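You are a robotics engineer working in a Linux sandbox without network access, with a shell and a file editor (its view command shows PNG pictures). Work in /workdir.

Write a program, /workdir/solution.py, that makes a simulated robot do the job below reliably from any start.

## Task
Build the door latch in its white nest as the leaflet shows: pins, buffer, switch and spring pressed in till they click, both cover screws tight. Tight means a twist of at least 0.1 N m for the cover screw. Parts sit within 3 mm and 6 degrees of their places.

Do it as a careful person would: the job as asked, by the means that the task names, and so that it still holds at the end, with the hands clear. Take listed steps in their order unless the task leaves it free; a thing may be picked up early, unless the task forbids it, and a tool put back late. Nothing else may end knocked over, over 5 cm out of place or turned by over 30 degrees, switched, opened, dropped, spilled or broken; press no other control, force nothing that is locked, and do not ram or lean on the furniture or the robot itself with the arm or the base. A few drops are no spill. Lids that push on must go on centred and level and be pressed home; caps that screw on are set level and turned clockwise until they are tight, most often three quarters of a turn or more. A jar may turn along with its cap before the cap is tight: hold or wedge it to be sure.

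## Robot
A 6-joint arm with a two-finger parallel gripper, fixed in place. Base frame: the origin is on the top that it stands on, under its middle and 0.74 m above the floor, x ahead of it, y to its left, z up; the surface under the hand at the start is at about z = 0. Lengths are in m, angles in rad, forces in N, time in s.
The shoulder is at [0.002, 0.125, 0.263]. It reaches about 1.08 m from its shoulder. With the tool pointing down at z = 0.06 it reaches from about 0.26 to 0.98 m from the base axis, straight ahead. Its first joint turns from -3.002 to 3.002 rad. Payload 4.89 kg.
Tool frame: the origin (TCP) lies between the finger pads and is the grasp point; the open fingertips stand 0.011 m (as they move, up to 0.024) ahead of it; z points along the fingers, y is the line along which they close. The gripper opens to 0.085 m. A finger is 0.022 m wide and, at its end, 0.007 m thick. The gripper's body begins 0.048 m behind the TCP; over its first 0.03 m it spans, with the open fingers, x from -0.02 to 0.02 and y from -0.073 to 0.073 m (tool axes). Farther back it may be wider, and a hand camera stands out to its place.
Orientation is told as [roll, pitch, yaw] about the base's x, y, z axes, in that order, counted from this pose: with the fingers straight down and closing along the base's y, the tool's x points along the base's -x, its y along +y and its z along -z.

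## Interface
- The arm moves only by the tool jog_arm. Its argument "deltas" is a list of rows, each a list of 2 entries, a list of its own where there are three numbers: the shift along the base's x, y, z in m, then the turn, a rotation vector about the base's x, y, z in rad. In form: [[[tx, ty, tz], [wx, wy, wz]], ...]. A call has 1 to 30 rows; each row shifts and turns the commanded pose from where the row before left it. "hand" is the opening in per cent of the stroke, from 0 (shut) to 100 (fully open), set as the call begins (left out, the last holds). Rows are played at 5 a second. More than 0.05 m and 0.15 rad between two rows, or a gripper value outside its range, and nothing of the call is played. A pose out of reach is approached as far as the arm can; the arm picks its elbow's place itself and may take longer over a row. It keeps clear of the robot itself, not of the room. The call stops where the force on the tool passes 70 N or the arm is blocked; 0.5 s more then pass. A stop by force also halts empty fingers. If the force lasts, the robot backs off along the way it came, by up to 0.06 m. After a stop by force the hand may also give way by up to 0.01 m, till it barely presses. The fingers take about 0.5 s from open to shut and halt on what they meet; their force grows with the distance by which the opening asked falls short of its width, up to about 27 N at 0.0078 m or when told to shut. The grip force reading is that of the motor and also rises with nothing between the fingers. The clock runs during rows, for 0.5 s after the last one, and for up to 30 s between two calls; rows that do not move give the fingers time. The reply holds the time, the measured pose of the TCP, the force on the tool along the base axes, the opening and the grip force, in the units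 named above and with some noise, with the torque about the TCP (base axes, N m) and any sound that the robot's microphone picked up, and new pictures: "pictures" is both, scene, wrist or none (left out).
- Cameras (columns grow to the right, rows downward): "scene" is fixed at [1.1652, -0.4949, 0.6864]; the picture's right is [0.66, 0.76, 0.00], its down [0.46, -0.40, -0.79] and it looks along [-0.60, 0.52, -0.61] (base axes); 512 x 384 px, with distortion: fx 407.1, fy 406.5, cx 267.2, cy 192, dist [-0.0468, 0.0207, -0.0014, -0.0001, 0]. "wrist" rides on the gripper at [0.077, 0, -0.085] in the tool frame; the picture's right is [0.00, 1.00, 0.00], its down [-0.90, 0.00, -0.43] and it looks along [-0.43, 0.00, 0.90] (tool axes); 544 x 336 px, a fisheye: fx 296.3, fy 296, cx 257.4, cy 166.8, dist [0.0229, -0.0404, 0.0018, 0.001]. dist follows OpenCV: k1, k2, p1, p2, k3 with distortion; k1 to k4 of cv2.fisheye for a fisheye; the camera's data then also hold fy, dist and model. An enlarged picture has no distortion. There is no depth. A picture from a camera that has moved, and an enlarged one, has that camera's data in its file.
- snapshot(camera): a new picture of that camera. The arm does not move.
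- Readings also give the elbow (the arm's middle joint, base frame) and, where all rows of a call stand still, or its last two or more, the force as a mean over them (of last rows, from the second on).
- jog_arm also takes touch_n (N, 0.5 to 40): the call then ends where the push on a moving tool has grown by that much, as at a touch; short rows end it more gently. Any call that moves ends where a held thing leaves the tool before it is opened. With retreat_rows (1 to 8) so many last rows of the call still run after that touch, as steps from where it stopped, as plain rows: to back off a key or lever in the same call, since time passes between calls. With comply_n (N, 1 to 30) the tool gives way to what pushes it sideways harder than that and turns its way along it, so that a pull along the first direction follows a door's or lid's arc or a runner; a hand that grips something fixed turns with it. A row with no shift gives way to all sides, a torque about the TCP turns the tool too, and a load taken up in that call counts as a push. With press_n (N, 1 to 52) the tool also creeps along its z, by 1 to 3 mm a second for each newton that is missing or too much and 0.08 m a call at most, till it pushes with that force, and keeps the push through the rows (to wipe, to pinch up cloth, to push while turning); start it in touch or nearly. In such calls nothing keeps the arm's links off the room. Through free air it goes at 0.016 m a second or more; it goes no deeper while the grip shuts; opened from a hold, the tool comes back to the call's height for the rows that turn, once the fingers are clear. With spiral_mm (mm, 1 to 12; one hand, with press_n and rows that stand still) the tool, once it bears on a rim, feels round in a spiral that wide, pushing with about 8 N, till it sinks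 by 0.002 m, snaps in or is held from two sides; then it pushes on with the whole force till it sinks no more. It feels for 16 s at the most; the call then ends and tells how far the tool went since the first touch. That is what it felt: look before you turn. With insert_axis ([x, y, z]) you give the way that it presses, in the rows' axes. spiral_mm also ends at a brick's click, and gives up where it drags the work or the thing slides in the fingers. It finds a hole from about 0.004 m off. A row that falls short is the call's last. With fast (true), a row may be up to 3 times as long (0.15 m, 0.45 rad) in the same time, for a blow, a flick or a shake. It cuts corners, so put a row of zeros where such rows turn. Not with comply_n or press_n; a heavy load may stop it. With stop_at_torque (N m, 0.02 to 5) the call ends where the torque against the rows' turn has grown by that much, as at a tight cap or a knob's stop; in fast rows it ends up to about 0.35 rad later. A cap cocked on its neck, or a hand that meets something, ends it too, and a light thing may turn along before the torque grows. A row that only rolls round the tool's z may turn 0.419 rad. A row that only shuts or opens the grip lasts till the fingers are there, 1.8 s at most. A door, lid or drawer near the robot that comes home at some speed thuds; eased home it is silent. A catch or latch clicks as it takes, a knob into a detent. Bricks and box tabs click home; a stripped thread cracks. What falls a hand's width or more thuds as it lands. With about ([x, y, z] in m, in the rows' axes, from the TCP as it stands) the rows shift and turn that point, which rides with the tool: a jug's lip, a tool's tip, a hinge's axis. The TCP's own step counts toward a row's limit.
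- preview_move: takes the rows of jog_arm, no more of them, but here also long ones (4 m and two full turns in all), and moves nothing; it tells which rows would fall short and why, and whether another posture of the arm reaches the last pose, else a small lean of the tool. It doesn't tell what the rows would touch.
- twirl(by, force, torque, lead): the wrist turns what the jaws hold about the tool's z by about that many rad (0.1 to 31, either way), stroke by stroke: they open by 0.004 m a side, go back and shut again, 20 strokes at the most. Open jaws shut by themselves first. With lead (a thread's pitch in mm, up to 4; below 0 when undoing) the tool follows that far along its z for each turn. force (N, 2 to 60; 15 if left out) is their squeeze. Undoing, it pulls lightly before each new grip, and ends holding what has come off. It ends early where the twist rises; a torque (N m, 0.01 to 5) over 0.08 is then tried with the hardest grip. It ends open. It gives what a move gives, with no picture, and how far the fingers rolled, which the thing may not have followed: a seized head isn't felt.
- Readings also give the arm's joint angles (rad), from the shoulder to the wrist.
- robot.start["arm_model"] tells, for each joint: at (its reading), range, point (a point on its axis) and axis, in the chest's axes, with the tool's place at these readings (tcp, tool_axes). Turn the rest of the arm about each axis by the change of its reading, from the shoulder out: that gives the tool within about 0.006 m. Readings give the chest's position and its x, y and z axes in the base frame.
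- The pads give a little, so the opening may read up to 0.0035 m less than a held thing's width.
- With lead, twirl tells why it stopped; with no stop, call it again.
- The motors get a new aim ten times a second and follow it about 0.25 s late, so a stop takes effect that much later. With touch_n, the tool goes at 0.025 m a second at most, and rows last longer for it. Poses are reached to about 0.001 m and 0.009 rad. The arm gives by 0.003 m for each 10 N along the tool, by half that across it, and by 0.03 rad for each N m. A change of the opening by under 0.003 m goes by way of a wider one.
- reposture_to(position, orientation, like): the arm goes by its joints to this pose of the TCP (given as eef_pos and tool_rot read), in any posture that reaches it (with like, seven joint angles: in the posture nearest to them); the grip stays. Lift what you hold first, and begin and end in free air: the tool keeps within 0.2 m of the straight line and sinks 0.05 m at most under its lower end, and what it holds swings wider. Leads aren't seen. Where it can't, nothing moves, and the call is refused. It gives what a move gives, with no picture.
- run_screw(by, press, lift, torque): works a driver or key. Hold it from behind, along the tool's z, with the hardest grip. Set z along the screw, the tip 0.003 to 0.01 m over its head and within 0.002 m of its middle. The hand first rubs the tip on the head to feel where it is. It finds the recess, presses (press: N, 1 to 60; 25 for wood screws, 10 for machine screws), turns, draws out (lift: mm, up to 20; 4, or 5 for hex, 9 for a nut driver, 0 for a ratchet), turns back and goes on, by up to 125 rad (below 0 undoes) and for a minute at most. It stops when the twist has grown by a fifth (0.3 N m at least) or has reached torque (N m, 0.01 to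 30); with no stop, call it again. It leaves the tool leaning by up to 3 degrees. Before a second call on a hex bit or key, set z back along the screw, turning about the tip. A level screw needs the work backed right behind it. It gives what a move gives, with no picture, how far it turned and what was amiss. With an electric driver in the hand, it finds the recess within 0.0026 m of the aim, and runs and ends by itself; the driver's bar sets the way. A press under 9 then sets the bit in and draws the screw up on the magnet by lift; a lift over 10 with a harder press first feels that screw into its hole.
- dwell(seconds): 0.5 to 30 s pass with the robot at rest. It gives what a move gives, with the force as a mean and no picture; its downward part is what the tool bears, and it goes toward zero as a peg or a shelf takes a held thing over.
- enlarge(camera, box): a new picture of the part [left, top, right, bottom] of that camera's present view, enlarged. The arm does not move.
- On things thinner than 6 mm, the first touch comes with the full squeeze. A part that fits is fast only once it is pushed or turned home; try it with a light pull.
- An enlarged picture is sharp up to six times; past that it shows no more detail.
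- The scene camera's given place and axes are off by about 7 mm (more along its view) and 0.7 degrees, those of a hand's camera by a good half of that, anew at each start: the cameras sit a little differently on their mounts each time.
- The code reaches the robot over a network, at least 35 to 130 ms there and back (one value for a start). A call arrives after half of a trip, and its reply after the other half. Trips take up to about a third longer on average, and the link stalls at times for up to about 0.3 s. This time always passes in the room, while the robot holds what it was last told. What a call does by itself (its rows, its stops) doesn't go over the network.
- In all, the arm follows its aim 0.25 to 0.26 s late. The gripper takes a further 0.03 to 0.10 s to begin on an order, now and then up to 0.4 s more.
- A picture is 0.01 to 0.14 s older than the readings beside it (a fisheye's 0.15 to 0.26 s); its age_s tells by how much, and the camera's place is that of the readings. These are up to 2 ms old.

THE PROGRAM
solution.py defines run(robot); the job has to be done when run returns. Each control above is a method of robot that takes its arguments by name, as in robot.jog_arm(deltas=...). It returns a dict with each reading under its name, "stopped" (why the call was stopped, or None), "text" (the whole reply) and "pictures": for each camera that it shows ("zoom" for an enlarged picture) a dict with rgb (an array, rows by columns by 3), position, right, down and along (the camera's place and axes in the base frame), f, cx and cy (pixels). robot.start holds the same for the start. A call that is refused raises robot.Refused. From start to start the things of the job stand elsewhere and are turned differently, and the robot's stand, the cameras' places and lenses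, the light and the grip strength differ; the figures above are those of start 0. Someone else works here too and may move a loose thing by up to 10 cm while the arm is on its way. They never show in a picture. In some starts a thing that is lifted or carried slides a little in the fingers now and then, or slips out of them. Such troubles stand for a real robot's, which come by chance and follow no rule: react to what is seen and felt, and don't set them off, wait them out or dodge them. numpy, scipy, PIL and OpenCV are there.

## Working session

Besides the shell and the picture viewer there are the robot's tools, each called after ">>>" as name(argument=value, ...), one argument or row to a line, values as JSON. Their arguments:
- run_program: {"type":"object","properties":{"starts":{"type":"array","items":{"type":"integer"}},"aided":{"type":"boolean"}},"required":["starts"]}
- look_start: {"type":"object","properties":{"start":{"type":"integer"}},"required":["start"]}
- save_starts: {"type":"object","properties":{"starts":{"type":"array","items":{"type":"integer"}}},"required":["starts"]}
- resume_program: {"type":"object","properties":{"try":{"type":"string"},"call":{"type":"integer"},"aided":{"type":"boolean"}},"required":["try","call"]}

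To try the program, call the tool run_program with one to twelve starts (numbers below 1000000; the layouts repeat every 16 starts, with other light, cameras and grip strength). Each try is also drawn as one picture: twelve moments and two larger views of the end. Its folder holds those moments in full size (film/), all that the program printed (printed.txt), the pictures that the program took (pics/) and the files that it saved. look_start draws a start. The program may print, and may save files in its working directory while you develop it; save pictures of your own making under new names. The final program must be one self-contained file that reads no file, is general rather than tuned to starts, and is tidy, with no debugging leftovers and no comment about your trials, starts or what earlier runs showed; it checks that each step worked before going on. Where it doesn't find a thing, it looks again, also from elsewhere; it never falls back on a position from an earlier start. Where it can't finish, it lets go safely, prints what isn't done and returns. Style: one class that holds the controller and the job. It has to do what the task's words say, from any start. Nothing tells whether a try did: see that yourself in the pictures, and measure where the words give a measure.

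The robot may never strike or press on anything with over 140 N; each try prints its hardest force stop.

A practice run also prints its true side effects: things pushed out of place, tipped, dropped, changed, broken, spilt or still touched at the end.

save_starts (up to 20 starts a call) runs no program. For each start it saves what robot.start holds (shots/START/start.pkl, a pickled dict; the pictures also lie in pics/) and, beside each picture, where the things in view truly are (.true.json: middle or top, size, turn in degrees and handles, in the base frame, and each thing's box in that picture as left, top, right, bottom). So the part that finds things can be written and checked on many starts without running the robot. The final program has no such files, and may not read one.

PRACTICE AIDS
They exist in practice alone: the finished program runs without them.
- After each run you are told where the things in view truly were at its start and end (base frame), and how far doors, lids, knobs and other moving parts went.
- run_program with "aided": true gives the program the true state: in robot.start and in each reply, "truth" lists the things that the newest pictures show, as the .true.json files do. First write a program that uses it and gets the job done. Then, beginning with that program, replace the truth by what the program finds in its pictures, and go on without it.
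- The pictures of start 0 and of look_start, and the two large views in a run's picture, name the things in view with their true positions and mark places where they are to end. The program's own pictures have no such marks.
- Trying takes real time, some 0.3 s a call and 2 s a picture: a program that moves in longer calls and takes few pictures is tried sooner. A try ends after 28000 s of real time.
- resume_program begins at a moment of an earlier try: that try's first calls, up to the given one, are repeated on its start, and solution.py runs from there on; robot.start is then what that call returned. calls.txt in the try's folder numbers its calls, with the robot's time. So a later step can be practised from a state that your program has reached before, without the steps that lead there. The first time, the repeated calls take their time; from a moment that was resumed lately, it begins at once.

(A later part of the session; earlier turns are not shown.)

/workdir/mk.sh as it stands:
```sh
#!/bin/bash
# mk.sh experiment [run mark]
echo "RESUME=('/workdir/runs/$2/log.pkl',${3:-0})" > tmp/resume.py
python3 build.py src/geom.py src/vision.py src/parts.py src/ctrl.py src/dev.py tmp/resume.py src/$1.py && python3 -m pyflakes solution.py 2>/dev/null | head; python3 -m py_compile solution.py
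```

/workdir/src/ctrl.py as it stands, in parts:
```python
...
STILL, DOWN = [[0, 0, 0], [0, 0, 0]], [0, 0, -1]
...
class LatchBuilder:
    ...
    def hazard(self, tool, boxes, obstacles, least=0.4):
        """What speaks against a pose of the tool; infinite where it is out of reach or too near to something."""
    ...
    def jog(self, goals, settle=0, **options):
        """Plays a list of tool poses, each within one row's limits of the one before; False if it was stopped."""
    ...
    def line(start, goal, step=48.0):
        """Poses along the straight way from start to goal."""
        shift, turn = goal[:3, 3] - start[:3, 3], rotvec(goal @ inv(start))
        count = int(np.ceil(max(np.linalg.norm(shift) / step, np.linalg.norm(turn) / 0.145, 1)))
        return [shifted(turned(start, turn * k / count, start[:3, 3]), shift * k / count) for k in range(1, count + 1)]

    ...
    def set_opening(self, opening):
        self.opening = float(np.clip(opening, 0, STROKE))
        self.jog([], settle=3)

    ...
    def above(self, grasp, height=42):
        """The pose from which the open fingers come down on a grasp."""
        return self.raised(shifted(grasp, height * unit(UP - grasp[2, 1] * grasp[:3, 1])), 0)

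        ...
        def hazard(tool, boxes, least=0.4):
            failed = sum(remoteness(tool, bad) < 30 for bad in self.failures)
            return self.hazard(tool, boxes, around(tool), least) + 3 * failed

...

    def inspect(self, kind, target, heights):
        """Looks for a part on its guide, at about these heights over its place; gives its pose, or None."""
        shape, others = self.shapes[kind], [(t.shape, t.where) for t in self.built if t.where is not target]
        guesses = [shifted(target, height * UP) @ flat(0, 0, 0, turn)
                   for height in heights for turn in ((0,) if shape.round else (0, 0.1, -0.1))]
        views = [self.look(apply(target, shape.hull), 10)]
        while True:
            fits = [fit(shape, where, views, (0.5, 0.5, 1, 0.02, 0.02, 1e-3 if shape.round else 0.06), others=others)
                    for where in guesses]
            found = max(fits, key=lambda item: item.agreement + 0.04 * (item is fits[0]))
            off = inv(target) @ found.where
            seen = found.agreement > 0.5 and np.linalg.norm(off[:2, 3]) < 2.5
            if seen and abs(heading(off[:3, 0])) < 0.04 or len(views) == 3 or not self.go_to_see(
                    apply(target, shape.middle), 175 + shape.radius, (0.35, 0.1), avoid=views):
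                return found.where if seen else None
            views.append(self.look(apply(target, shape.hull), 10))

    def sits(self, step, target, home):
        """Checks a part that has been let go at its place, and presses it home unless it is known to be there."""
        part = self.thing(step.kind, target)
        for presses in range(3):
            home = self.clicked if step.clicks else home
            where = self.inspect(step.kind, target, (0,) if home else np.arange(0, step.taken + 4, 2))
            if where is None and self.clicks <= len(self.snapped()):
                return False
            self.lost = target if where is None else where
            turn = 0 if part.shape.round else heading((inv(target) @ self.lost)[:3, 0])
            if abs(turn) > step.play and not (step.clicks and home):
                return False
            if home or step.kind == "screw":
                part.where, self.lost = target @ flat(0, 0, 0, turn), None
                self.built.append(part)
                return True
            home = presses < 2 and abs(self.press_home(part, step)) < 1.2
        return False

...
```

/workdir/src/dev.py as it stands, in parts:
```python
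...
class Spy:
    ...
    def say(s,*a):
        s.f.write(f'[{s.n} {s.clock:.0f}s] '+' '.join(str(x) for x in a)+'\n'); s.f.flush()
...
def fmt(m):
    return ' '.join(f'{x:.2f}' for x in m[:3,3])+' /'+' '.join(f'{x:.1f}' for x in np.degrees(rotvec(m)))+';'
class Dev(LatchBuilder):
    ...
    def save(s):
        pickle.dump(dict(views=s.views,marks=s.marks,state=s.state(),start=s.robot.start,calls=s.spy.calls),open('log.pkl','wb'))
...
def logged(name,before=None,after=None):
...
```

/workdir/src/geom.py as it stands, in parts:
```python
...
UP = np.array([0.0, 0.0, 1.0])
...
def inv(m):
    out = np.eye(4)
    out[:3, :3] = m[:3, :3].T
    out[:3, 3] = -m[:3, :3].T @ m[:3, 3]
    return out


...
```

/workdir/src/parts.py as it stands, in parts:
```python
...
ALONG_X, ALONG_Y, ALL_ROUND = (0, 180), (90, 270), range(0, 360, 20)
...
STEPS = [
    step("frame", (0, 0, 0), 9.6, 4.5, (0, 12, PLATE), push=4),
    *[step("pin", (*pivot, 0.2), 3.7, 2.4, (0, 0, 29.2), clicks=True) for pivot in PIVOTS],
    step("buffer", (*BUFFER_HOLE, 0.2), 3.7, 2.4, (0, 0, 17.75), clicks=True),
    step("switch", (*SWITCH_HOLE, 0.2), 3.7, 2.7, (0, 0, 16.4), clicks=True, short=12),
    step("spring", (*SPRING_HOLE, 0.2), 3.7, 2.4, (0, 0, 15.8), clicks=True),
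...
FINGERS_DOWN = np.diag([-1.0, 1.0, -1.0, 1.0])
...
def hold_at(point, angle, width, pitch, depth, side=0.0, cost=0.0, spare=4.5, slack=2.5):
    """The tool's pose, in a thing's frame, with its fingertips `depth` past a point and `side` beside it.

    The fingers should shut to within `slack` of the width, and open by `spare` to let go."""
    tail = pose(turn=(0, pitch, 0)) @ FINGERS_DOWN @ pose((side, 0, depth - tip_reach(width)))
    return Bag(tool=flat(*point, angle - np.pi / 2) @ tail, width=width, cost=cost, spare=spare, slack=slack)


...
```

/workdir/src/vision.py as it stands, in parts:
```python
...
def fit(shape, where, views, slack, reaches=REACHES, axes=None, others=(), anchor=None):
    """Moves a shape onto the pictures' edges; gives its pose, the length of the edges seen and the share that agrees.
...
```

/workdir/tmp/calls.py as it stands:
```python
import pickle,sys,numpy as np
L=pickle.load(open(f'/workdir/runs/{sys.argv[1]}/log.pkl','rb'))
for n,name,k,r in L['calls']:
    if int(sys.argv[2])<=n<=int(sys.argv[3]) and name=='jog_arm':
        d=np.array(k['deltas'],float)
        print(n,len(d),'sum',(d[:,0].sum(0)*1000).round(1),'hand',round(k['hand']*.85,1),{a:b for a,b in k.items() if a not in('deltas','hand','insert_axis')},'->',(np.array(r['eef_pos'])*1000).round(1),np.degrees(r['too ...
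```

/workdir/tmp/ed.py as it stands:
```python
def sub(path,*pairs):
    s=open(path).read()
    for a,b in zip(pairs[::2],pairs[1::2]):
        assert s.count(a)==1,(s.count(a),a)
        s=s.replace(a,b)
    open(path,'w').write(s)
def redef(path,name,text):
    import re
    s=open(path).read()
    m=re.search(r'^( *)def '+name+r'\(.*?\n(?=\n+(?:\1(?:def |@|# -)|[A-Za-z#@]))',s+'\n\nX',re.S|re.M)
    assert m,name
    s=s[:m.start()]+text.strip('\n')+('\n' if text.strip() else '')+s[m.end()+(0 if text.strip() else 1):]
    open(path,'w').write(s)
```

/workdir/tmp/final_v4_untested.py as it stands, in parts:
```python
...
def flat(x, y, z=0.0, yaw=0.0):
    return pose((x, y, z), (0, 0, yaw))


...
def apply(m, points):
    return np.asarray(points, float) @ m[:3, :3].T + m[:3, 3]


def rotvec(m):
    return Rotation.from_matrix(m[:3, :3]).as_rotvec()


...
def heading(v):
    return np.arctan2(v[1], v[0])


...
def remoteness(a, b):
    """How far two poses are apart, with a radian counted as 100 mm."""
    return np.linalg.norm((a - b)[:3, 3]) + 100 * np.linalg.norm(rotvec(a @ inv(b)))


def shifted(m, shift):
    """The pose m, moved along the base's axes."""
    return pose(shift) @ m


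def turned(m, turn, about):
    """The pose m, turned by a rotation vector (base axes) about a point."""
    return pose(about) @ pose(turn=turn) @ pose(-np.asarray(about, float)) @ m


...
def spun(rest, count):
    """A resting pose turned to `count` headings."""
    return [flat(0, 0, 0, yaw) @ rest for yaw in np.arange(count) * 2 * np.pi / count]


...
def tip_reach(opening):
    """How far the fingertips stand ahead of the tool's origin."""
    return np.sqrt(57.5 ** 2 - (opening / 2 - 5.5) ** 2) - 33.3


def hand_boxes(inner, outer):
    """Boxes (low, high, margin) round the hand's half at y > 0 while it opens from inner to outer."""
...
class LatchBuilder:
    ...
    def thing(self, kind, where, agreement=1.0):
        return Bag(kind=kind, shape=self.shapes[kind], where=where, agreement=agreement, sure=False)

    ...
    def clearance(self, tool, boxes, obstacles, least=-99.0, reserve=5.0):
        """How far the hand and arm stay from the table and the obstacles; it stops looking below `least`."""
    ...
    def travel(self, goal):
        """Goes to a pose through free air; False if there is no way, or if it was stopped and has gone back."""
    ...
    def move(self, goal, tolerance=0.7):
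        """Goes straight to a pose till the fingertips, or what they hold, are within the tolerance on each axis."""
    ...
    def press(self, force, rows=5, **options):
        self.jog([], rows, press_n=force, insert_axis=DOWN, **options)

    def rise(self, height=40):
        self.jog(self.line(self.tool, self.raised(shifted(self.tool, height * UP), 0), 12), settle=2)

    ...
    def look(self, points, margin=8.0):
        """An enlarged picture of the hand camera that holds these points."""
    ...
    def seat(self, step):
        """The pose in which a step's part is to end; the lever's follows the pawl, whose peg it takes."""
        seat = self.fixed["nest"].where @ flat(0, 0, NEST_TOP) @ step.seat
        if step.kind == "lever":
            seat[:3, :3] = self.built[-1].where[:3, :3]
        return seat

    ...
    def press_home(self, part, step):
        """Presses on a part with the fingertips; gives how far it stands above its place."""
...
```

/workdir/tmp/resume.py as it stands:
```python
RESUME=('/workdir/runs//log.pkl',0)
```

```bash
cd /workdir; export OMP_NUM_THREADS=1 OPENBLAS_NUM_THREADS=1; cat > src/x_sw.py <<'F'
def twiddle(d, part, step, turn, force):
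    d.opening = step.straddle
    boxes = hand_boxes(step.straddle, step.straddle)
    top = apply(part.where, step.top) + tip_reach(step.straddle) * UP
    obstacles = d.obstacles(part, top)
    def merit(tool):
        return min(d.clearance(tool, boxes, obstacles), d.clearance(turned(tool, turn*UP, top), boxes, obstacles), 3) - np.linalg.norm(rotvec(tool @ inv(d.tool))) / 9
    tool = max((shifted(spin, top) for spin in spun(FINGERS_DOWN, 24)), key=merit)
    d.say('merit',merit(tool),fmt(tool))
    d.travel(shifted(tool, 32 * UP))
    d.move(shifted(tool, 5 * UP))
    d.press(force, 6)
    d.say('pressed',fmt(inv(tool)@d.tool),d.force,d.clicked)
    n=int(abs(turn)/0.05)+1
    d.jog([turned(d.tool, turn*k/n*UP, top) for k in range(1,n+1)], 3, press_n=force, insert_axis=DOWN)
    d.say('turned',fmt(inv(tool)@d.tool),d.force,d.clicked)
    d.rise()
def yaw(d,seat):
    sh=d.shapes['switch']; v=[d.look(apply(seat,sh.hull),10)]
    f=max((fit(sh,seat@flat(0,0,0,a),v,(0.5,0.5,1,0.02,0.02,0.06),others=[(t.shape,t.where) for t in d.built]) for a in np.arange(-0.5,0.55,0.1)),key=agreement_of)
    d.say('YAW',fmt(inv(seat)@f.where),round(f.agreement,2),d.clicks); return heading((inv(seat)@f.where)[:3,0])
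def run(robot):
    d=Dev(robot)
    try:
        step=STEPS[len(d.built)]; seat=d.seat(step); part=d.thing('switch',seat)
        a=yaw(d,seat)
        for goal,force in ((0,1.5),(0.25,2),(0,1.5),(-0.25,3),(0,2)):
            twiddle(d,part,step,goal-a,force); a=yaw(d,seat)
        d.press_home(part,step); a=yaw(d,seat)
        twiddle(d,part,step,0.15,6); a=yaw(d,seat)
        d.press_home(part,step); a=yaw(d,seat)
    except Exception:
        d.say(traceback.format_exc())
    d.save()
    print(''.join(l[:170].rstrip()+'\n' for l in open('trace.txt')))
F
./mk.sh x_sw 049_start138 339
```

```text
(no output)
```

>>> resume_program(
  try="049_start138",
  call=339,
)

```text
start 138: the program ran to its end; ended at 901 s after 55 calls; force stops 0; side effects: none; picture: runs/050_start138/film.png
truly, at the start (base frame, m): latch frame middle [0.11, 0.399, 0.012], turned -57.0 degrees; latch claw middle [-0.093, 0.48, 0.008], turned -25.0 degrees; latch pawl middle [0.029, 0.549, 0.008], turned 165.0 degrees; release lever middle [0.208, 0.246, 0.01], turned 94.0 degrees; latch cover middle [0.124, 0.709, 0.009], turned 17.0 degrees; pivot pin middle [0.259, 0.704, 0.015], turned -33.0 degrees; pivot pin middle [0.062, 0.635, 0.015], turned 82.0 degrees; rubber buffer middle [0.437, 0.809, 0.008], turned 141.0 degrees; micro switch middle [0.3, 0.538, 0.008], turned 14.0 degrees; pawl spring middle [0.273, 0.475, 0.007], turned 118.0 degrees; cover screw middle [0.441, 0.619, 0.008], turned 42.0 degrees; leaflet middle [-0.029, 0.825, 0.133], turned 41.0 degrees
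truly, at the end (base frame, m): latch frame middle [0.198, 0.58, 0.032], turned 45.0 degrees; latch claw middle [-0.093, 0.48, 0.008], turned -25.0 degrees; latch pawl middle [0.029, 0.549, 0.008], turned 165.0 degrees; release lever middle [0.208, 0.246, 0.01], turned 94.0 degrees; latch cover middle [0.124, 0.709, 0.009], turned 17.0 degrees; pivot pin middle [0.185, 0.556, 0.035], turned 38.0 degrees; pivot pin middle [0.211, 0.607, 0.035], turned -63.0 degrees; rubber buffer middle [0.186, 0.592, 0.029], turned -141.0 degrees; micro switch middle [0.164, 0.574, 0.029], turned 42.0 degrees; pawl spring middle [0.273, 0.475, 0.007], turned 118.0 degrees; cover screw middle [0.441, 0.619, 0.008], turned 42.0 degrees; cover screw middle [0.368, 0.713, 0.01], turned 65.0 degrees; way bar (green end pushed in: it drives in; red: o middle [0.246, 0.84, 0.108], slid to 0.005 (shut -0.005, open 0.005); electric cross screwdriver shaft middle [0.243, 0.844, 0.055], turned to -0.0 degrees (shut 0.0, open 360.0); tool block middle [0.243, 0.845, 0.035], turned 27.0 degrees; electric cross screwdriver middle [0.243, 0.844, 0.159], turned 27.0 degrees
truly, parts that move: way bar (green end pushed in: it drives in; red: o slides from -5 (shut) to 5 (open) mm: 5 at the start, 5 to 5 on the way, 5 at the end; electric cross screwdriver shaft turns from 0 (shut) to 360 (open) degrees: -0 at the start, -0 to -0 on the way, -0 at the end
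[341 817s] YAW 0.61 0.25 1.34 /-0.1 -0.4 -7.9; 0.89 3
[341 817s] merit 2.998787708384917 161.66 576.20 60.65 /90.0 155.9 0.0;
[345 824s] pressed 0.46 0.20 -1.65 /0.3 -0.4 -0.1; [-0.3  0.5  0.4] False
[346 826s]     jog_arm {'press_n': 1.5, 'insert_axis': [0, 0, -1]} | heard: snap F [-0.2, 0.3, 0.9] w 0.0
[346 826s] turned 0.46 0.20 -0.45 /0.2 -0.3 -7.8; [-0.2  0.3  0.9] True
[348 828s] YAW 0.42 0.49 0.18 /-0.3 0.2 -3.6; 0.91 4
[348 828s] merit 2.984851359687072 161.66 576.20 60.65 /90.0 155.9 0.0;
[353 836s] pressed 0.54 -0.34 -0.35 /-0.1 0.0 -0.1; [ 0.3 -0.7 -0.3] True
[354 839s] turned 0.50 -0.47 -0.25 /-0.1 0.1 -17.9; [ 0.1 -0.2  2.2] True
[356 841s] YAW 0.30 0.50 0.40 /0.0 0.2 -2.3; 0.91 4
[356 841s] merit 2.994394807280977 161.66 576.20 60.65 /68.9 166.3 0.0;
[359 847s] pressed -0.17 1.02 -2.55 /0.1 -0.3 -0.2; [-0.2 -0.8 -0.1] True
[360 848s] turned -0.24 0.95 -0.25 /0.1 -0.3 -2.7; [1.1 0.1 1.3] True
[362 850s] YAW 0.23 0.34 0.29 /-0.3 0.6 -3.5; 0.92 4
[362 850s] merit 2.9947002137545606 161.66 576.20 60.65 /68.9 166.3 0.0;
[365 856s] pressed -0.38 0.52 -0.35 /0.1 -0.3 -0.0; [-0.2 -2.1  6. ] True
[366 858s] turned 0.26 0.45 -0.35 /0.1 -0.1 10.9; [-0.7 -0.5  2.8] True
[368 860s] YAW 0.56 0.67 0.40 /0.2 -0.1 -2.9; 0.9 4
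[368 860s] merit 2.992083145713587 161.66 576.20 60.65 /90.0 155.9 0.0;
[373 868s] pressed -0.32 0.55 -0.15 /0.1 -0.1 -0.3; [-0.6 -0.6  1. ] True
[374 870s] turned -0.16 -0.51 -0.05 /0.1 -0.1 -3.0; [-0.4 -0.5  0.1] True
[376 872s] YAW 0.69 0.52 0.01 /-0.2 0.3 -3.5; 0.9 4
[379 878s]     jog_arm {'touch_n': 4} | stopped in row 8: the force on the tool changed by as much as was asked; the commanded pose now lies on the row's line, as far alo
[381 881s] press_home 0.35 True
[382 881s] YAW 0.89 0.56 0.23 /0.2 -0.5 -3.7; 0.89 4
[382 881s] merit 2.999665944736478 161.66 576.20 60.65 /90.0 155.9 0.0;
[385 887s] pressed 0.11 -0.59 -0.35 /0.1 -0.3 -0.0; [-0.5 -1.3  5.1] True
[386 889s] turned 0.42 -0.52 -0.25 /-0.3 -0.1 -8.3; [-0.5  0.3  6.4] True
[388 891s] YAW 0.54 0.70 0.54 /0.2 0.2 -3.3; 0.91 4
[391 897s]     jog_arm {'touch_n': 4} | stopped in row 8: the force on the tool changed by as much as was asked; the commanded pose now lies on the row's line, as far alo
[393 900s] press_home 0.35 True
[394 900s] YAW 0.25 0.78 0.46 /0.4 0.8 -3.3; 0.92 4
```

```bash
cd /workdir; export OMP_NUM_THREADS=1 OPENBLAS_NUM_THREADS=1; python3 - <<'F'
s=open('src/x_sw.py').read()
a=s.index("        for goal,force in"); b=s.index("    except Exception")
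s=s[:a]+'''        twiddle(d,part,step,-0.2,1.5); a=yaw(d,seat)
        twiddle(d,part,step,-0.14-a,1.5); a=yaw(d,seat)
        twiddle(d,part,step,0,3); a=yaw(d,seat)
        d.press_home(part,step); a=yaw(d,seat)
        twiddle(d,part,step,-a,3); a=yaw(d,seat)
'''+s[b:]
open('src/x_sw.py','w').write(s)
F
./mk.sh x_sw 049_start138 339
```

```text
(no output)
```

>>> resume_program(
  try="049_start138",
  call=339,
)

```text
start 138: the program ran to its end; ended at 878 s after 42 calls; force stops 0; side effects: none; picture: runs/051_start138/film.png
truly, at the start (base frame, m): latch frame middle [0.11, 0.399, 0.012], turned -57.0 degrees; latch claw middle [-0.093, 0.48, 0.008], turned -25.0 degrees; latch pawl middle [0.029, 0.549, 0.008], turned 165.0 degrees; release lever middle [0.208, 0.246, 0.01], turned 94.0 degrees; latch cover middle [0.124, 0.709, 0.009], turned 17.0 degrees; pivot pin middle [0.259, 0.704, 0.015], turned -33.0 degrees; pivot pin middle [0.062, 0.635, 0.015], turned 82.0 degrees; rubber buffer middle [0.437, 0.809, 0.008], turned 141.0 degrees; micro switch middle [0.3, 0.538, 0.008], turned 14.0 degrees; pawl spring middle [0.273, 0.475, 0.007], turned 118.0 degrees; cover screw middle [0.441, 0.619, 0.008], turned 42.0 degrees; leaflet middle [-0.029, 0.825, 0.133], turned 41.0 degrees
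truly, at the end (base frame, m): latch frame middle [0.198, 0.58, 0.032], turned 45.0 degrees; latch claw middle [-0.093, 0.48, 0.008], turned -25.0 degrees; latch pawl middle [0.029, 0.549, 0.008], turned 165.0 degrees; release lever middle [0.208, 0.246, 0.01], turned 94.0 degrees; latch cover middle [0.124, 0.709, 0.009], turned 17.0 degrees; pivot pin middle [0.185, 0.556, 0.035], turned 38.0 degrees; pivot pin middle [0.211, 0.607, 0.035], turned -63.0 degrees; rubber buffer middle [0.186, 0.592, 0.029], turned -141.0 degrees; micro switch middle [0.164, 0.574, 0.029], turned 34.0 degrees; pawl spring middle [0.273, 0.475, 0.007], turned 118.0 degrees; cover screw middle [0.441, 0.619, 0.008], turned 42.0 degrees; cover screw middle [0.368, 0.713, 0.01], turned 65.0 degrees; way bar (green end pushed in: it drives in; red: o middle [0.246, 0.84, 0.108], slid to 0.005 (shut -0.005, open 0.005); electric cross screwdriver shaft middle [0.243, 0.844, 0.055], turned to -0.0 degrees (shut 0.0, open 360.0); tool block middle [0.243, 0.845, 0.035], turned 27.0 degrees; electric cross screwdriver middle [0.243, 0.844, 0.159], turned 27.0 degrees
truly, parts that move: way bar (green end pushed in: it drives in; red: o slides from -5 (shut) to 5 (open) mm: 5 at the start, 5 to 5 on the way, 5 at the end; electric cross screwdriver shaft turns from 0 (shut) to 360 (open) degrees: -0 at the start, -0 to -0 on the way, -0 at the end
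[341 817s] YAW 0.48 0.37 1.25 /-0.0 -0.5 -7.8; 0.9 3
[341 817s] merit 2.970140436495561 161.66 576.20 60.65 /68.9 166.3 0.0;
[347 827s] pressed 0.26 -0.11 -1.35 /-0.0 -0.5 -0.1; [-0.7 -0.1  0.2] False
[348 829s]     jog_arm {'press_n': 1.5, 'insert_axis': [0, 0, -1]} | heard: snap F [0.0, 0.4, 2.5] w 0.0001
[348 829s] turned 0.33 -0.19 -0.35 /0.5 -0.3 11.0; [0.  0.4 2.5] True
[350 831s] YAW 0.63 0.95 0.50 /0.6 0.3 -11.6; 0.95 4
[350 831s] merit 2.992135630559318 161.66 576.20 60.65 /90.0 155.9 0.0;
[356 841s] pressed -0.25 -0.56 -1.95 /0.0 -0.3 0.1; [0.2 1.4 0.1] True
[357 842s] turned 0.01 -0.41 -0.25 /-0.0 -0.3 -3.6; [0.1 0.1 0.1] True
[359 844s] YAW 0.74 0.94 0.39 /0.5 0.3 -11.6; 0.93 4
[359 844s] merit 2.9929561145016694 161.66 576.20 60.65 /90.0 155.9 0.0;
[362 850s] pressed -0.07 0.93 -0.35 /-0.1 0.2 -0.1; [-0.1 -1.3  4.2] True
[363 852s] turned 0.01 0.98 -0.35 /-0.1 0.1 -0.1; [-0.5 -1.2  4.2] True
[365 853s] YAW 0.58 0.75 0.28 /0.6 0.3 -11.5; 0.92 4
[371 863s]     jog_arm {'touch_n': 4} | stopped in row 8: the force on the tool changed by as much as was asked; the commanded pose now lies on the row's line, as far alo
[373 866s] press_home 0.25 True
[374 866s] YAW 0.57 0.75 0.41 /0.5 0.3 -11.6; 0.93 4
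[374 866s] merit 2.9994465413186373 161.66 576.20 60.65 /90.0 155.9 0.0;
[378 874s] pressed 0.10 0.22 -0.25 /-0.0 -0.3 -0.1; [-0.5 -1.6  5.3] True
[379 876s] turned 0.10 0.22 -0.25 /0.2 0.1 -11.4; [0.  0.2 3.5] True
[381 878s] YAW 0.44 0.61 0.18 /0.6 0.1 -10.9; 0.93 4
```

```bash
cd /workdir; export OMP_NUM_THREADS=1 OPENBLAS_NUM_THREADS=1; sed -n 8,86p src/parts.py | cut -c1-150; grep -B3 -A14 "\[140 " runs/049_start137/trace.txt | cut -c1-150
```

```text
PLATE = 3.9
DOWELS = ((-52, -28), (52, -30))
PIVOTS = ((-26, -8), (28, 10))
POSTS = ((-52, 28), (52, 28))
TRAY_TOP, BUSH_TOP, BLOCK_TOP = 14, 26, 70
COVER_TOP, HEAD_TOP, THREAD, PITCH, RECESS = 25.8, 30, 6, 1, 2.4
TIP_IN_BLOCK = 6
TRAY_HOLES = ((-64, 23, 4.4), (-64, -23, 4.4), (-20, 23, 3.6), (-20, -23, 3.6), (36, -23, 3.6))
BUSHES = ((24, 23), (62, 23))
LEAFLET_UP = pose(turn=np.full(3, 2 * np.pi / 3 / np.sqrt(3)))
BUFFER_HOLE, SWITCH_HOLE, SPRING_HOLE = (0, 17), (-28, 23), (50, -14)


def kit_shapes():
    stub = [(1.9, 0), (2.7, 0.8), (2.7, 3.75)]
    plate = [(-65, -36), (-59, -42), (-14, -42), (-7, -31), (-7, -4), (0, 0), (7, -4), (7, -36), (12, -42),
             (59, -42), (65, -36), (65, 36), (59, 42), (-59, 42), (-65, 36)]
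    holes = ([(*p, 4.15) for p in DOWELS] + [(*p, 3.95) for p in PIVOTS]
             + [(*p, 3.1) for p in (BUFFER_HOLE, SWITCH_HOLE, SPRING_HOLE)])
    cover = [(-61, 33), (-58, 36), (58, 36), (61, 33), (61, 19), (40, -1), (20, -1), (12, 3), (-8, 3),
             (-17, -18), (-36, -18), (-61, 19)]
    claw = [(2, 15.8), (33, 15.8), (37.8, 11.8), (37.8, 5.2), (20, 5.2), (16.7, -1), (20, -7.2), (40.3, -7.2),
            (40.3, -14.8), (38.2, -16.8), (2, -16.8)] + ring(0, 0, 14.8, 250, 110, 11)
    pawl = [(-11.7, -4), (-11.6, -36.9), (-19.4, -36.9), (-19.4, -41), (-16.5, -44.6), (-3, -44.6), (0, -42),
            (0, -15.7)] + ring(0, 0, 10.8, -36, 160, 14)
    lever = [(-3.4, 9.3), (1.6, 9.6), (49.1, -15.4), (53.9, -20.3), (51.9, -28.2), (44, -31), (3.9, -12.9),
             (-1.1, -28.9), (-8.1, -30.8), (-12, -27.8), (-9.9, 0), (-8.1, 5.7)]
    pad = [(-11, -38), (11, -38)] + ring(7, -4, 4, 0, 90, 5) + ring(-7, -4, 4, 90, 180, 5)
    backing = [(0, -6), (12, -6), (14, -10), (14, -38), (18, -43), (31, -46), (62, -92), (0, -92)]
    links = [(0, -39), (13, -39), (14, -92), (0, -92)]

    def tabs(x):
        return [piece for side in (-1, 1) for piece in (
            block(*sorted((side * x, side * (x + 22))), -11.7, 11.7, 0, 3.5),
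            lathe(side * (x + 12), 0, [(4.7, 3.5), (4.7, 6.5)]))]

    return {
        "nest": solid(block(-78, 78, -55, 55, 0, 17.8), block(-75, 75, -52, 52, 0, NEST_TOP, seen=False), *tabs(78),
                      *[lathe(*p, [(3.95, NEST_TOP), (3.95, 26.7), (2, 29.6)]) for p in DOWELS], spacing=1.5),
        "tray": solid(block(-84, 84, -44, 44, 0, TRAY_TOP, TRAY_HOLES), *tabs(84),
                      *[lathe(*p, [(4.5, TRAY_TOP), (4.5, BUSH_TOP)], 3.2) for p in BUSHES], spacing=1.5),
        "tool": solid(block(-52.5, 52.5, -35, 35, 0, BLOCK_TOP), block(-21, 21, -21, 21, 100, 226),
                      block(-16, 16, -32, 32, BLOCK_TOP, 114, seen=False), spacing=4),
        "block": solid(block(-52.5, 52.5, -35, 35, 0, BLOCK_TOP, [(0, 0, 5.3)]), spacing=2),
        "driver": solid(lathe(0, 0, [(0.5, 0), (2.7, 4), (2.7, 13), (3.4, 13.5), (3.4, 45)]),
                        block(-21.35, 21.35, -13, 13, 125.1, 189.45),
                        block(-20.5, 20.5, -20.5, 20.5, 110, 220, seen=False),
                        block(-4.5, 4.5, -31.5, 31.5, 98, 106, seen=False), spacing=1.5),
        "finger": solid(block(0, 6.8, -38, 0, -11, 11), prism(backing, -8, 8), prism(links, -18, 18), spacing=3),
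        "stand": solid(block(-150, 150, -230, 150, 0, 85), lathe(60, 0, [(76, 85), (60, 330)]), spacing=6),
        "leaflet": solid(prism([(-96.5, 0), (96.5, 0), (38.5, 265)], -210, 210), spacing=5),
        "frame": solid(prism(plate, 0, PLATE, holes), block(-34, 34, 38.6, 42, PLATE, 20.1),
                       *[lathe(*p, [(6.5, PLATE), (6.5, 23)], 3.25) for p in POSTS],
                       *[lathe(*p, [(4, PLATE), (4, 5), (2.8, 5.8)]) for p in ((-13, -20), (22, -25))], spacing=1.3),
        "pin": solid(lathe(0, 0, [(2.8, 0), (3.8, 1), (3.8, 3.7), (7, 3.7), (7, 5.7), (5, 5.7), (5, 20.6),
                                  (3.55, 22.4), (3.55, 26.3), (2, 29.2)]), spacing=0.6),
        "buffer": solid(lathe(0, 0, stub + [(7.5, 3.75), (7.5, 15.75), (6, 17.75)]), spacing=0.6),
        "switch": solid(lathe(0, 0, stub), block(-10.75, 10.75, -4.75, 4.75, 3.8, 16.4),
                        block(-1.8, 3.8, -11.7, -4.75, 7.9, 13.4), spacing=0.7),
        "spring": solid(lathe(0, 0, stub), block(-4.8, 4.8, -5.8, 5.8, 4.1, 15.8),
                        block(-21.4, -19.3, -5.8, 5.8, 4, 16), block(-19.3, -4.8, -4, 4, 6.3, 14.3, seen=False),
                        spacing=0.7),
        "claw": solid(prism(claw, 0, 9.85, [(0, 0, 5.35)]), lathe(0, 0, [(9, 9.85), (9, 16.1)], 5.35)),
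        "pawl": solid(prism(pawl, 0, 9.85, [(0, 0, 5.45)]), lathe(-5.9, -24, [(2.5, 9.85), (2.5, 14.7), (1.2, 15.9)])),
        "lever": solid(prism(lever, 0, 5.75, [(0, 0, 5.35), (-6, -24, 3.1)]),
                       lathe(46, -23.2, [(6, 5.75), (6, 18.7), (5.3, 19.6)])),
        "cover": solid(prism(cover, 0, 2.8, [(*p, 3.6) for p in POSTS] + [(*p, 4) for p in PIVOTS]),
                       block(-19.8, 11.8, 14.3, 19.8, 2.8, 16.6), spacing=1.3),
        "screw": solid(lathe(0, 0, [(2.2, 0), (2.9, 0.8), (2.9, 12), (5.5, 12), (5.5, 13.8), (4.4, 16)]), spacing=0.5),
    }


def grip(point, angles, width, cost=0.0, foot=None):
    """A way to hold a part: a point just under the top of the gripped faces and the headings of the closing line.

    `foot` is the height at which the same faces can be held from below."""
    return Bag(point=point, angles=np.radians(angles), width=width, cost=cost, foot=foot)


[127 271s] pick True 21.9 
[129 275s] look_at_hold 0.46 -0.31 -0.06 /0.3 1.0 -0.9; 0.91 
[133 280s] lower True -0.11 0.28 0.66 /-0.2 -0.0 -0.1; [-0.2  1.2  1.4] False 
[140 293s] inspect 0.03 -0.01 0.25 /-0.5 -0.5 -4.5; None 
[144 302s]     jog_arm {'touch_n': 4} | heard: snap / stopped in row 8: the force on the tool changed by as much as was asked; the commanded pose now 
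[146 306s] press_home 0.14 True 
[151 315s] inspect -0.08 -0.03 -0.93 /-0.4 0.3 -4.1; None 
[151 315s] sits True cpu2
[151 315s] set_in True cpu2
[151 315s] install DONE switch real 621 cpu 88 cpu5
[151 315s] MARK find spring real 621 cpu 88
[155 325s] examine spring 0.73 [617. 271.   6.] -> 0.74 cpu2
[155 325s] find spring 608.70 262.94 5.80 /0.4 -127.1 -127.1; 0.74 t90 None cpu2
[155 325s] plan spring 1 None 
[155 325s] plan spring 12 None 
[155 325s] plan spring 2 None 
[155 325s] plan spring 2 None 
[155 325s] plan spring 2 None 
```

```bash
cd /workdir; export OMP_NUM_THREADS=1 OPENBLAS_NUM_THREADS=1; cat > tmp/e.py <<'F'
import sys; sys.path.insert(0,'tmp')
from ed import *
sub('src/ctrl.py',
'''    def inspect(self, kind, target, heights):
''','''    def square_up(self, target):
        """Sets the switch straight in its hole, where it cannot be gripped anew, by a pinch across its top edge."""
        self.opening = 16
        pinches = [target @ hold_at((0, 0, 16.4), angle, 9.5, 0, 1.3).tool for angle in np.radians(ALONG_Y)]
        obstacles = self.obstacles()
        pinch = min(pinches, key=lambda tool: self.hazard(self.above(tool), hand_boxes(16, 16), obstacles))
        if self.travel(self.above(pinch, 32)):
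            if all(self.move(self.above(pinch, height), 0.45) for height in (7, 0)):
                self.set_opening(7.5)
                self.set_opening(13)
            self.rise()

    def inspect(self, kind, target, heights):
''',
'''        for presses in range(3):
            home = self.clicked if step.clicks else home
''','''        pinches = presses = 0
        while presses < 3:
            home = self.clicked if step.clicks else home
''',
'''            if abs(turn) > step.play and not (step.clicks and home):
''','''            if step.kind == "switch" and not home and abs(turn) > 0.055 and pinches < 3:
                self.square_up(target)
                pinches += 1
                continue
            if abs(turn) > step.play and not (step.clicks and home):
''',
'''            home = presses < 2 and abs(self.press_home(part, step)) < 1.2
''','''            presses += 1
            home = presses < 3 and abs(self.press_home(part, step)) < 1.2
''')
F
python3 tmp/e.py; grep -n "ALONG_Y.*=" src/parts.py; python3 - <<'F'
s=open('src/x_sw.py').read()
a=s.index("        twiddle(d,part,step,-0.2"); b=s.index("    except Exception")
s=s[:a]+'''        d.square_up(seat); a=yaw(d,seat)
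        for ang in (0.2,-0.26):
            if d.clicks>3: break
            pinch=min((seat@hold_at((0,0,16.4),an,9.5,0,1.3).tool for an in np.radians(ALONG_Y)),key=lambda t:remoteness(t,d.tool))
            d.set_opening(14); d.move(d.above(pinch,7),0.45); d.move(pinch,0.45); d.set_opening(7.5); d.say('w',d.width)
            d.jog(d.line(d.tool,turned(d.tool,ang*UP,seat[:3,3])),3); d.set_opening(11.5); d.rise(); a=yaw(d,seat)
            if ang>0: d.square_up(seat); a=yaw(d,seat)
        d.clicked=d.clicks>3
        d.sits(step,seat,False); a=yaw(d,seat)
'''+s[b:]
s=s.replace("def run(robot):","logged('square_up')\nlogged('set_opening',after=lambda s,r,b,o:[o,s.width,s.force])\ndef run(robot):")
open('src/x_sw.py','w').write(s)
F
./mk.sh x_sw 049_start138 339
```

```text
87:ALONG_X, ALONG_Y, ALL_ROUND = (0, 180), (90, 270), range(0, 360, 20)
92:    "switch": [grip((1, -3.5, 11.3), ALONG_Y, 16.5, 3), grip((0, 0, 12.5), ALONG_X, 21.5, foot=7)],
93:    "spring": [grip((0, 0, 14), ALONG_Y, 11.6, foot=7), grip((-8.3, 0, 13.5), ALONG_X, 26.2, 6, foot=7)],
94:    "claw": [grip((0, 0, 15.3), ALL_ROUND, 18), grip((12, -0.5, 7.5), ALONG_Y, 32.6, 2, foot=2.5)],
```

>>> resume_program(
  try="049_start138",
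  call=339,
)

```text
start 138: the program ran to its end; ended at 918 s after 68 calls; force stops 0; side effects: none; picture: runs/052_start138/film.png
truly, at the start (base frame, m): latch frame middle [0.11, 0.399, 0.012], turned -57.0 degrees; latch claw middle [-0.093, 0.48, 0.008], turned -25.0 degrees; latch pawl middle [0.029, 0.549, 0.008], turned 165.0 degrees; release lever middle [0.208, 0.246, 0.01], turned 94.0 degrees; latch cover middle [0.124, 0.709, 0.009], turned 17.0 degrees; pivot pin middle [0.259, 0.704, 0.015], turned -33.0 degrees; pivot pin middle [0.062, 0.635, 0.015], turned 82.0 degrees; rubber buffer middle [0.437, 0.809, 0.008], turned 141.0 degrees; micro switch middle [0.3, 0.538, 0.008], turned 14.0 degrees; pawl spring middle [0.273, 0.475, 0.007], turned 118.0 degrees; cover screw middle [0.441, 0.619, 0.008], turned 42.0 degrees; leaflet middle [-0.029, 0.825, 0.133], turned 41.0 degrees
truly, at the end (base frame, m): latch frame middle [0.198, 0.58, 0.032], turned 45.0 degrees; latch claw middle [-0.093, 0.48, 0.008], turned -25.0 degrees; latch pawl middle [0.029, 0.549, 0.008], turned 165.0 degrees; release lever middle [0.208, 0.246, 0.01], turned 94.0 degrees; latch cover middle [0.124, 0.709, 0.009], turned 17.0 degrees; pivot pin middle [0.185, 0.556, 0.035], turned 37.0 degrees; pivot pin middle [0.211, 0.607, 0.035], turned -63.0 degrees; rubber buffer middle [0.186, 0.592, 0.029], turned -141.0 degrees; micro switch middle [0.165, 0.574, 0.029], turned 45.0 degrees; pawl spring middle [0.273, 0.475, 0.007], turned 118.0 degrees; cover screw middle [0.441, 0.619, 0.008], turned 42.0 degrees; cover screw middle [0.368, 0.713, 0.01], turned 65.0 degrees; way bar (green end pushed in: it drives in; red: o middle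 [0.246, 0.84, 0.108], slid to 0.005 (shut -0.005, open 0.005); electric cross screwdriver shaft middle [0.243, 0.844, 0.055], turned to -0.0 degrees (shut 0.0, open 360.0); tool block middle [0.243, 0.845, 0.035], turned 27.0 degrees; electric cross screwdriver middle [0.243, 0.844, 0.159], turned 27.0 degrees
truly, parts that move: way bar (green end pushed in: it drives in; red: o slides from -5 (shut) to 5 (open) mm: 5 at the start, 5 to 5 on the way, 5 at the end; electric cross screwdriver shaft turns from 0 (shut) to 360 (open) degrees: -0 at the start, -0 to -0 on the way, -0 at the end
[341 817s] YAW 0.48 0.37 1.25 /-0.0 -0.5 -7.8; 0.9 3
[351 834s] set_opening 7.5 9.9 [ 0.2 -0.3 -0.3]
[352 835s] set_opening 13 13.5 [ 0.3 -0.7  0.5]
[353 837s] square_up None
[354 837s] YAW 0.43 0.49 1.15 /2.4 -1.8 0.8; 0.92 3
[355 838s] set_opening 14 13.5 [ 0.  -0.6 -0.1]
[360 846s] set_opening 7.5 10.1 [0.4 0.4 0.5]
[360 846s] w 10.1
[362 848s] set_opening 11.5 11.1 [ 0.  -0.4  3.7]
[364 850s] YAW -0.61 -0.33 1.74 /-1.0 0.7 10.4; 0.95 3
[372 861s]     jog_arm {'touch_n': 6} | stopped in row 3: the force on the tool changed by as much as was asked; the commanded pose now lies on the row's line, as far alo
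[372 861s] move False 1 0.45
[373 863s] square_up None
[374 863s] YAW 0.22 0.05 0.60 /0.6 -0.1 11.1; 0.95 3
[375 865s] set_opening 14 14.0 [-0.4 -0.4  0.6]
[378 870s] set_opening 7.5 9.9 [0.  0.  0.7]
[378 870s] w 9.9
[380 873s] set_opening 11.5 10.7 [-0.1 -0.1 -0.2]
[382 875s] YAW -0.08 -0.44 1.36 /-1.4 -1.0 -15.4; 0.96 3
[387 886s] inspect 0.11 0.01 0.46 /0.9 0.8 -12.5; None cpu2
[397 903s] set_opening 7.5 10.1 [-0.5  0.6 -0.2]
[398 904s] set_opening 13 13.2 [-0.3 -0.2  0.2]
[399 906s] square_up None
[400 906s] inspect 0.14 -0.38 0.91 /-1.9 0.1 -1.3; None
[403 914s]     jog_arm {'touch_n': 4} | heard: snap / stopped in row 8: the force on the tool changed by as much as was asked; the commanded pose now lies on the row's li
[405 917s] press_home 0.25 True
[406 917s] inspect 0.40 -0.15 -0.27 /0.2 -0.9 -1.1; None
[406 917s] sits True cpu2
[407 917s] YAW 0.23 -0.18 -0.15 /0.3 -0.3 -0.5; 0.94 4
```

```bash
cd /workdir; export OMP_NUM_THREADS=1 OPENBLAS_NUM_THREADS=1; python3 tmp/calls.py 052_start138 342 400 | cut -c1-150 | grep -v enlarge | awk 'NR<11 || ($1>=365 && $1<=373) || $1>=388'
```

```text
342 19 sum [-13.8  12.5 -23.7] hand 16.0 {} -> [160.4 575.5  92.7] [ 0. -0. 45.] F [0.3, -0.7, 0.7] w 0.0161  
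343 8 sum [  1.3   0.7 -26.1] hand 16.0 {'touch_n': 6} -> [161.5 576.3  65.7] [ 0. -0. 45.] F [0.4, -0.3, -0.2] w 0.0161  
344 3 sum [ 0.2 -0.1  0.9] hand 16.0 {'touch_n': 6} -> [161.9 576.4  66.1] [ 0. -0. 45.] F [-1.2, 0.9, -0.1] w 0.0161  
345 3 sum [-0.2 -0.2  0.5] hand 16.0 {'touch_n': 6} -> [162.1 575.7  66.9] [-0.  1. 45.] F [-0.2, 0.4, 0.4] w 0.0161  
346 3 sum [-0.4  0.5 -0.3] hand 16.0 {'touch_n': 6} -> [161.8 577.1  66.9] [ 0. -0. 45.] F [0.5, 0.5, 1.0] w 0.0161  
347 3 sum [-0.1 -0.9 -0.3] hand 16.0 {'touch_n': 6} -> [161.9 576.   67. ] [-0.  0. 45.] F [0.6, 0.5, 0.2] w 0.0161  
348 4 sum [-0.2  0.2 -7.4] hand 16.0 {'touch_n': 6} -> [162.5 576.5  60. ] [ 0.  0. 45.] F [-0.8, 0.7, -0.1] w 0.0161  
349 3 sum [-0.8 -0.3 -0.4] hand 16.0 {'touch_n': 6} -> [162.  575.3  59.6] [ 0.  0. 45.] F [-0.7, 0.7, 0.9] w 0.0161  
350 3 sum [-0.3  0.9  0. ] hand 16.0 {'touch_n': 6} -> [161.6 576.3  59.5] [ 0.  0. 45.] F [0.0, -0.5, 0.7] w 0.0157  
351 3 sum [0. 0. 0.] hand 7.5 {} -> [161.5 576.2  59.3] [ 0. -0. 45.] F [0.2, -0.3, -0.3] w 0.0099  
365 8 sum [-2.1  0.4 -7.9] hand 16.0 {} -> [160.8 576.   91.3] [ 0. -0. 45.] F [0.5, -0.2, -0.3] w 0.0166  
366 7 sum [  0.9   0.2 -24.7] hand 16.0 {'touch_n': 6} -> [161.3 576.5  67.2] [-0.  0. 45.] F [-0.4, 0.0, -0.4] w 0.0166  
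367 3 sum [ 0.4 -0.3 -0.6] hand 16.0 {'touch_n': 6} -> [162.2 576.6  67.2] [ 0. -0. 45.] F [0.0, -0.7, 0.4] w 0.0166  
368 3 sum [-0.5 -0.4 -0.6] hand 16.0 {'touch_n': 6} -> [161.8 575.9  66. ] [ 0. -0. 45.] F [0.3, 0.5, -0.4] w 0.0166  
369 3 sum [-0.1  0.3  0.6] hand 16.0 {'touch_n': 6} -> [160.5 576.4  65.8] [-0.  0. 45.] F [-0.4, -0.9, -0.1] w 0.0166  
370 3 sum [ 1.2 -0.2  0.8] hand 16.0 {'touch_n': 6} -> [161.8 575.7  66.7] [ 0.  0. 45.] F [-0.1, -0.1, 0.2] w 0.0166  
371 3 sum [-0.1  0.5 -0.1] hand 16.0 {'touch_n': 6} -> [161.6 576.7  67. ] [-0.  0. 45.] F [-0.4, -0.2, 1.0] w 0.0166  
372 4 sum [ 0.1 -0.5 -7.4] hand 16.0 {'touch_n': 6} -> [161.8 576.5  63. ] [-0.  0. 45.] F [-0.3, 0.7, 0.5] w 0.0166 stopped in row 3: the  
373 6 sum [ 0.  0. 40.] hand 16.0 {} -> [160.8 577.3 103.5] [-0.  0. 45.] F [-0.5, 0.0, -0.4] w 0.0166  
388 19 sum [-11.7  15.6 -25.1] hand 16.0 {} -> [162.5 576.5  91. ] [-0. -0. 45.] F [0.4, -0.5, 0.0] w 0.0158  
389 7 sum [ -0.8  -0.3 -24.4] hand 16.0 {'touch_n': 6} -> [161.1 576.3  67. ] [-0. -0. 45.] F [-0.2, -0.9, -0.1] w 0.0158  
390 3 sum [ 0.6 -0.1 -0.4] hand 16.0 {'touch_n': 6} -> [162.2 575.9  65.8] [ 0.  0. 45.] F [-0.9, -0.6, -0.7] w 0.0158  
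391 3 sum [-0.5  0.3  0.8] hand 16.0 {'touch_n': 6} -> [161.1 575.7  66.7] [ 0.  0. 45.] F [0.9, -0.1, 0.3] w 0.0158  
392 3 sum [ 0.6  0.5 -0.1] hand 16.0 {'touch_n': 6} -> [160.7 577.   66.8] [-0. -0. 45.] F [0.0, 0.0, 0.2] w 0.0158  
393 3 sum [ 1.  -0.8 -0.2] hand 16.0 {'touch_n': 6} -> [162.3 576.2  65.9] [ 0.  0. 45.] F [0.6, 1.0, 0.2] w 0.0158  
394 3 sum [-0.6 -0.   0.7] hand 16.0 {'touch_n': 6} -> [162.  576.1  66.9] [-0.  0. 45.] F [0.1, -0.7, -0.3] w 0.0158  
395 4 sum [-0.3  0.1 -7.3] hand 16.0 {'touch_n': 6} -> [162.4 576.4  60.2] [ 0. -0. 45.] F [0.2, 0.1, 0.3] w 0.0158  
396 3 sum [-0.7 -0.2 -0.6] hand 16.0 {'touch_n': 6} -> [161.6 576.   59.6] [-0.  0. 45.] F [0.4, 0.0, 0.3] w 0.0158  
397 3 sum [0. 0. 0.] hand 7.5 {} -> [161.6 576.1  59.6] [-0.  0. 45.] F [-0.5, 0.6, -0.2] w 0.0101  
398 3 sum [0. 0. 0.] hand 13.0 {} -> [161.6 576.1  59.6] [-0.  0. 45.] F [-0.3, -0.2, 0.2] w 0.0132  
399 6 sum [ 0.  0. 40.] hand 13.0 {} -> [160.8 576.6  99.3] [-0.  0. 45.] F [0.3, 0.8, 0.9] w 0.0132  
```

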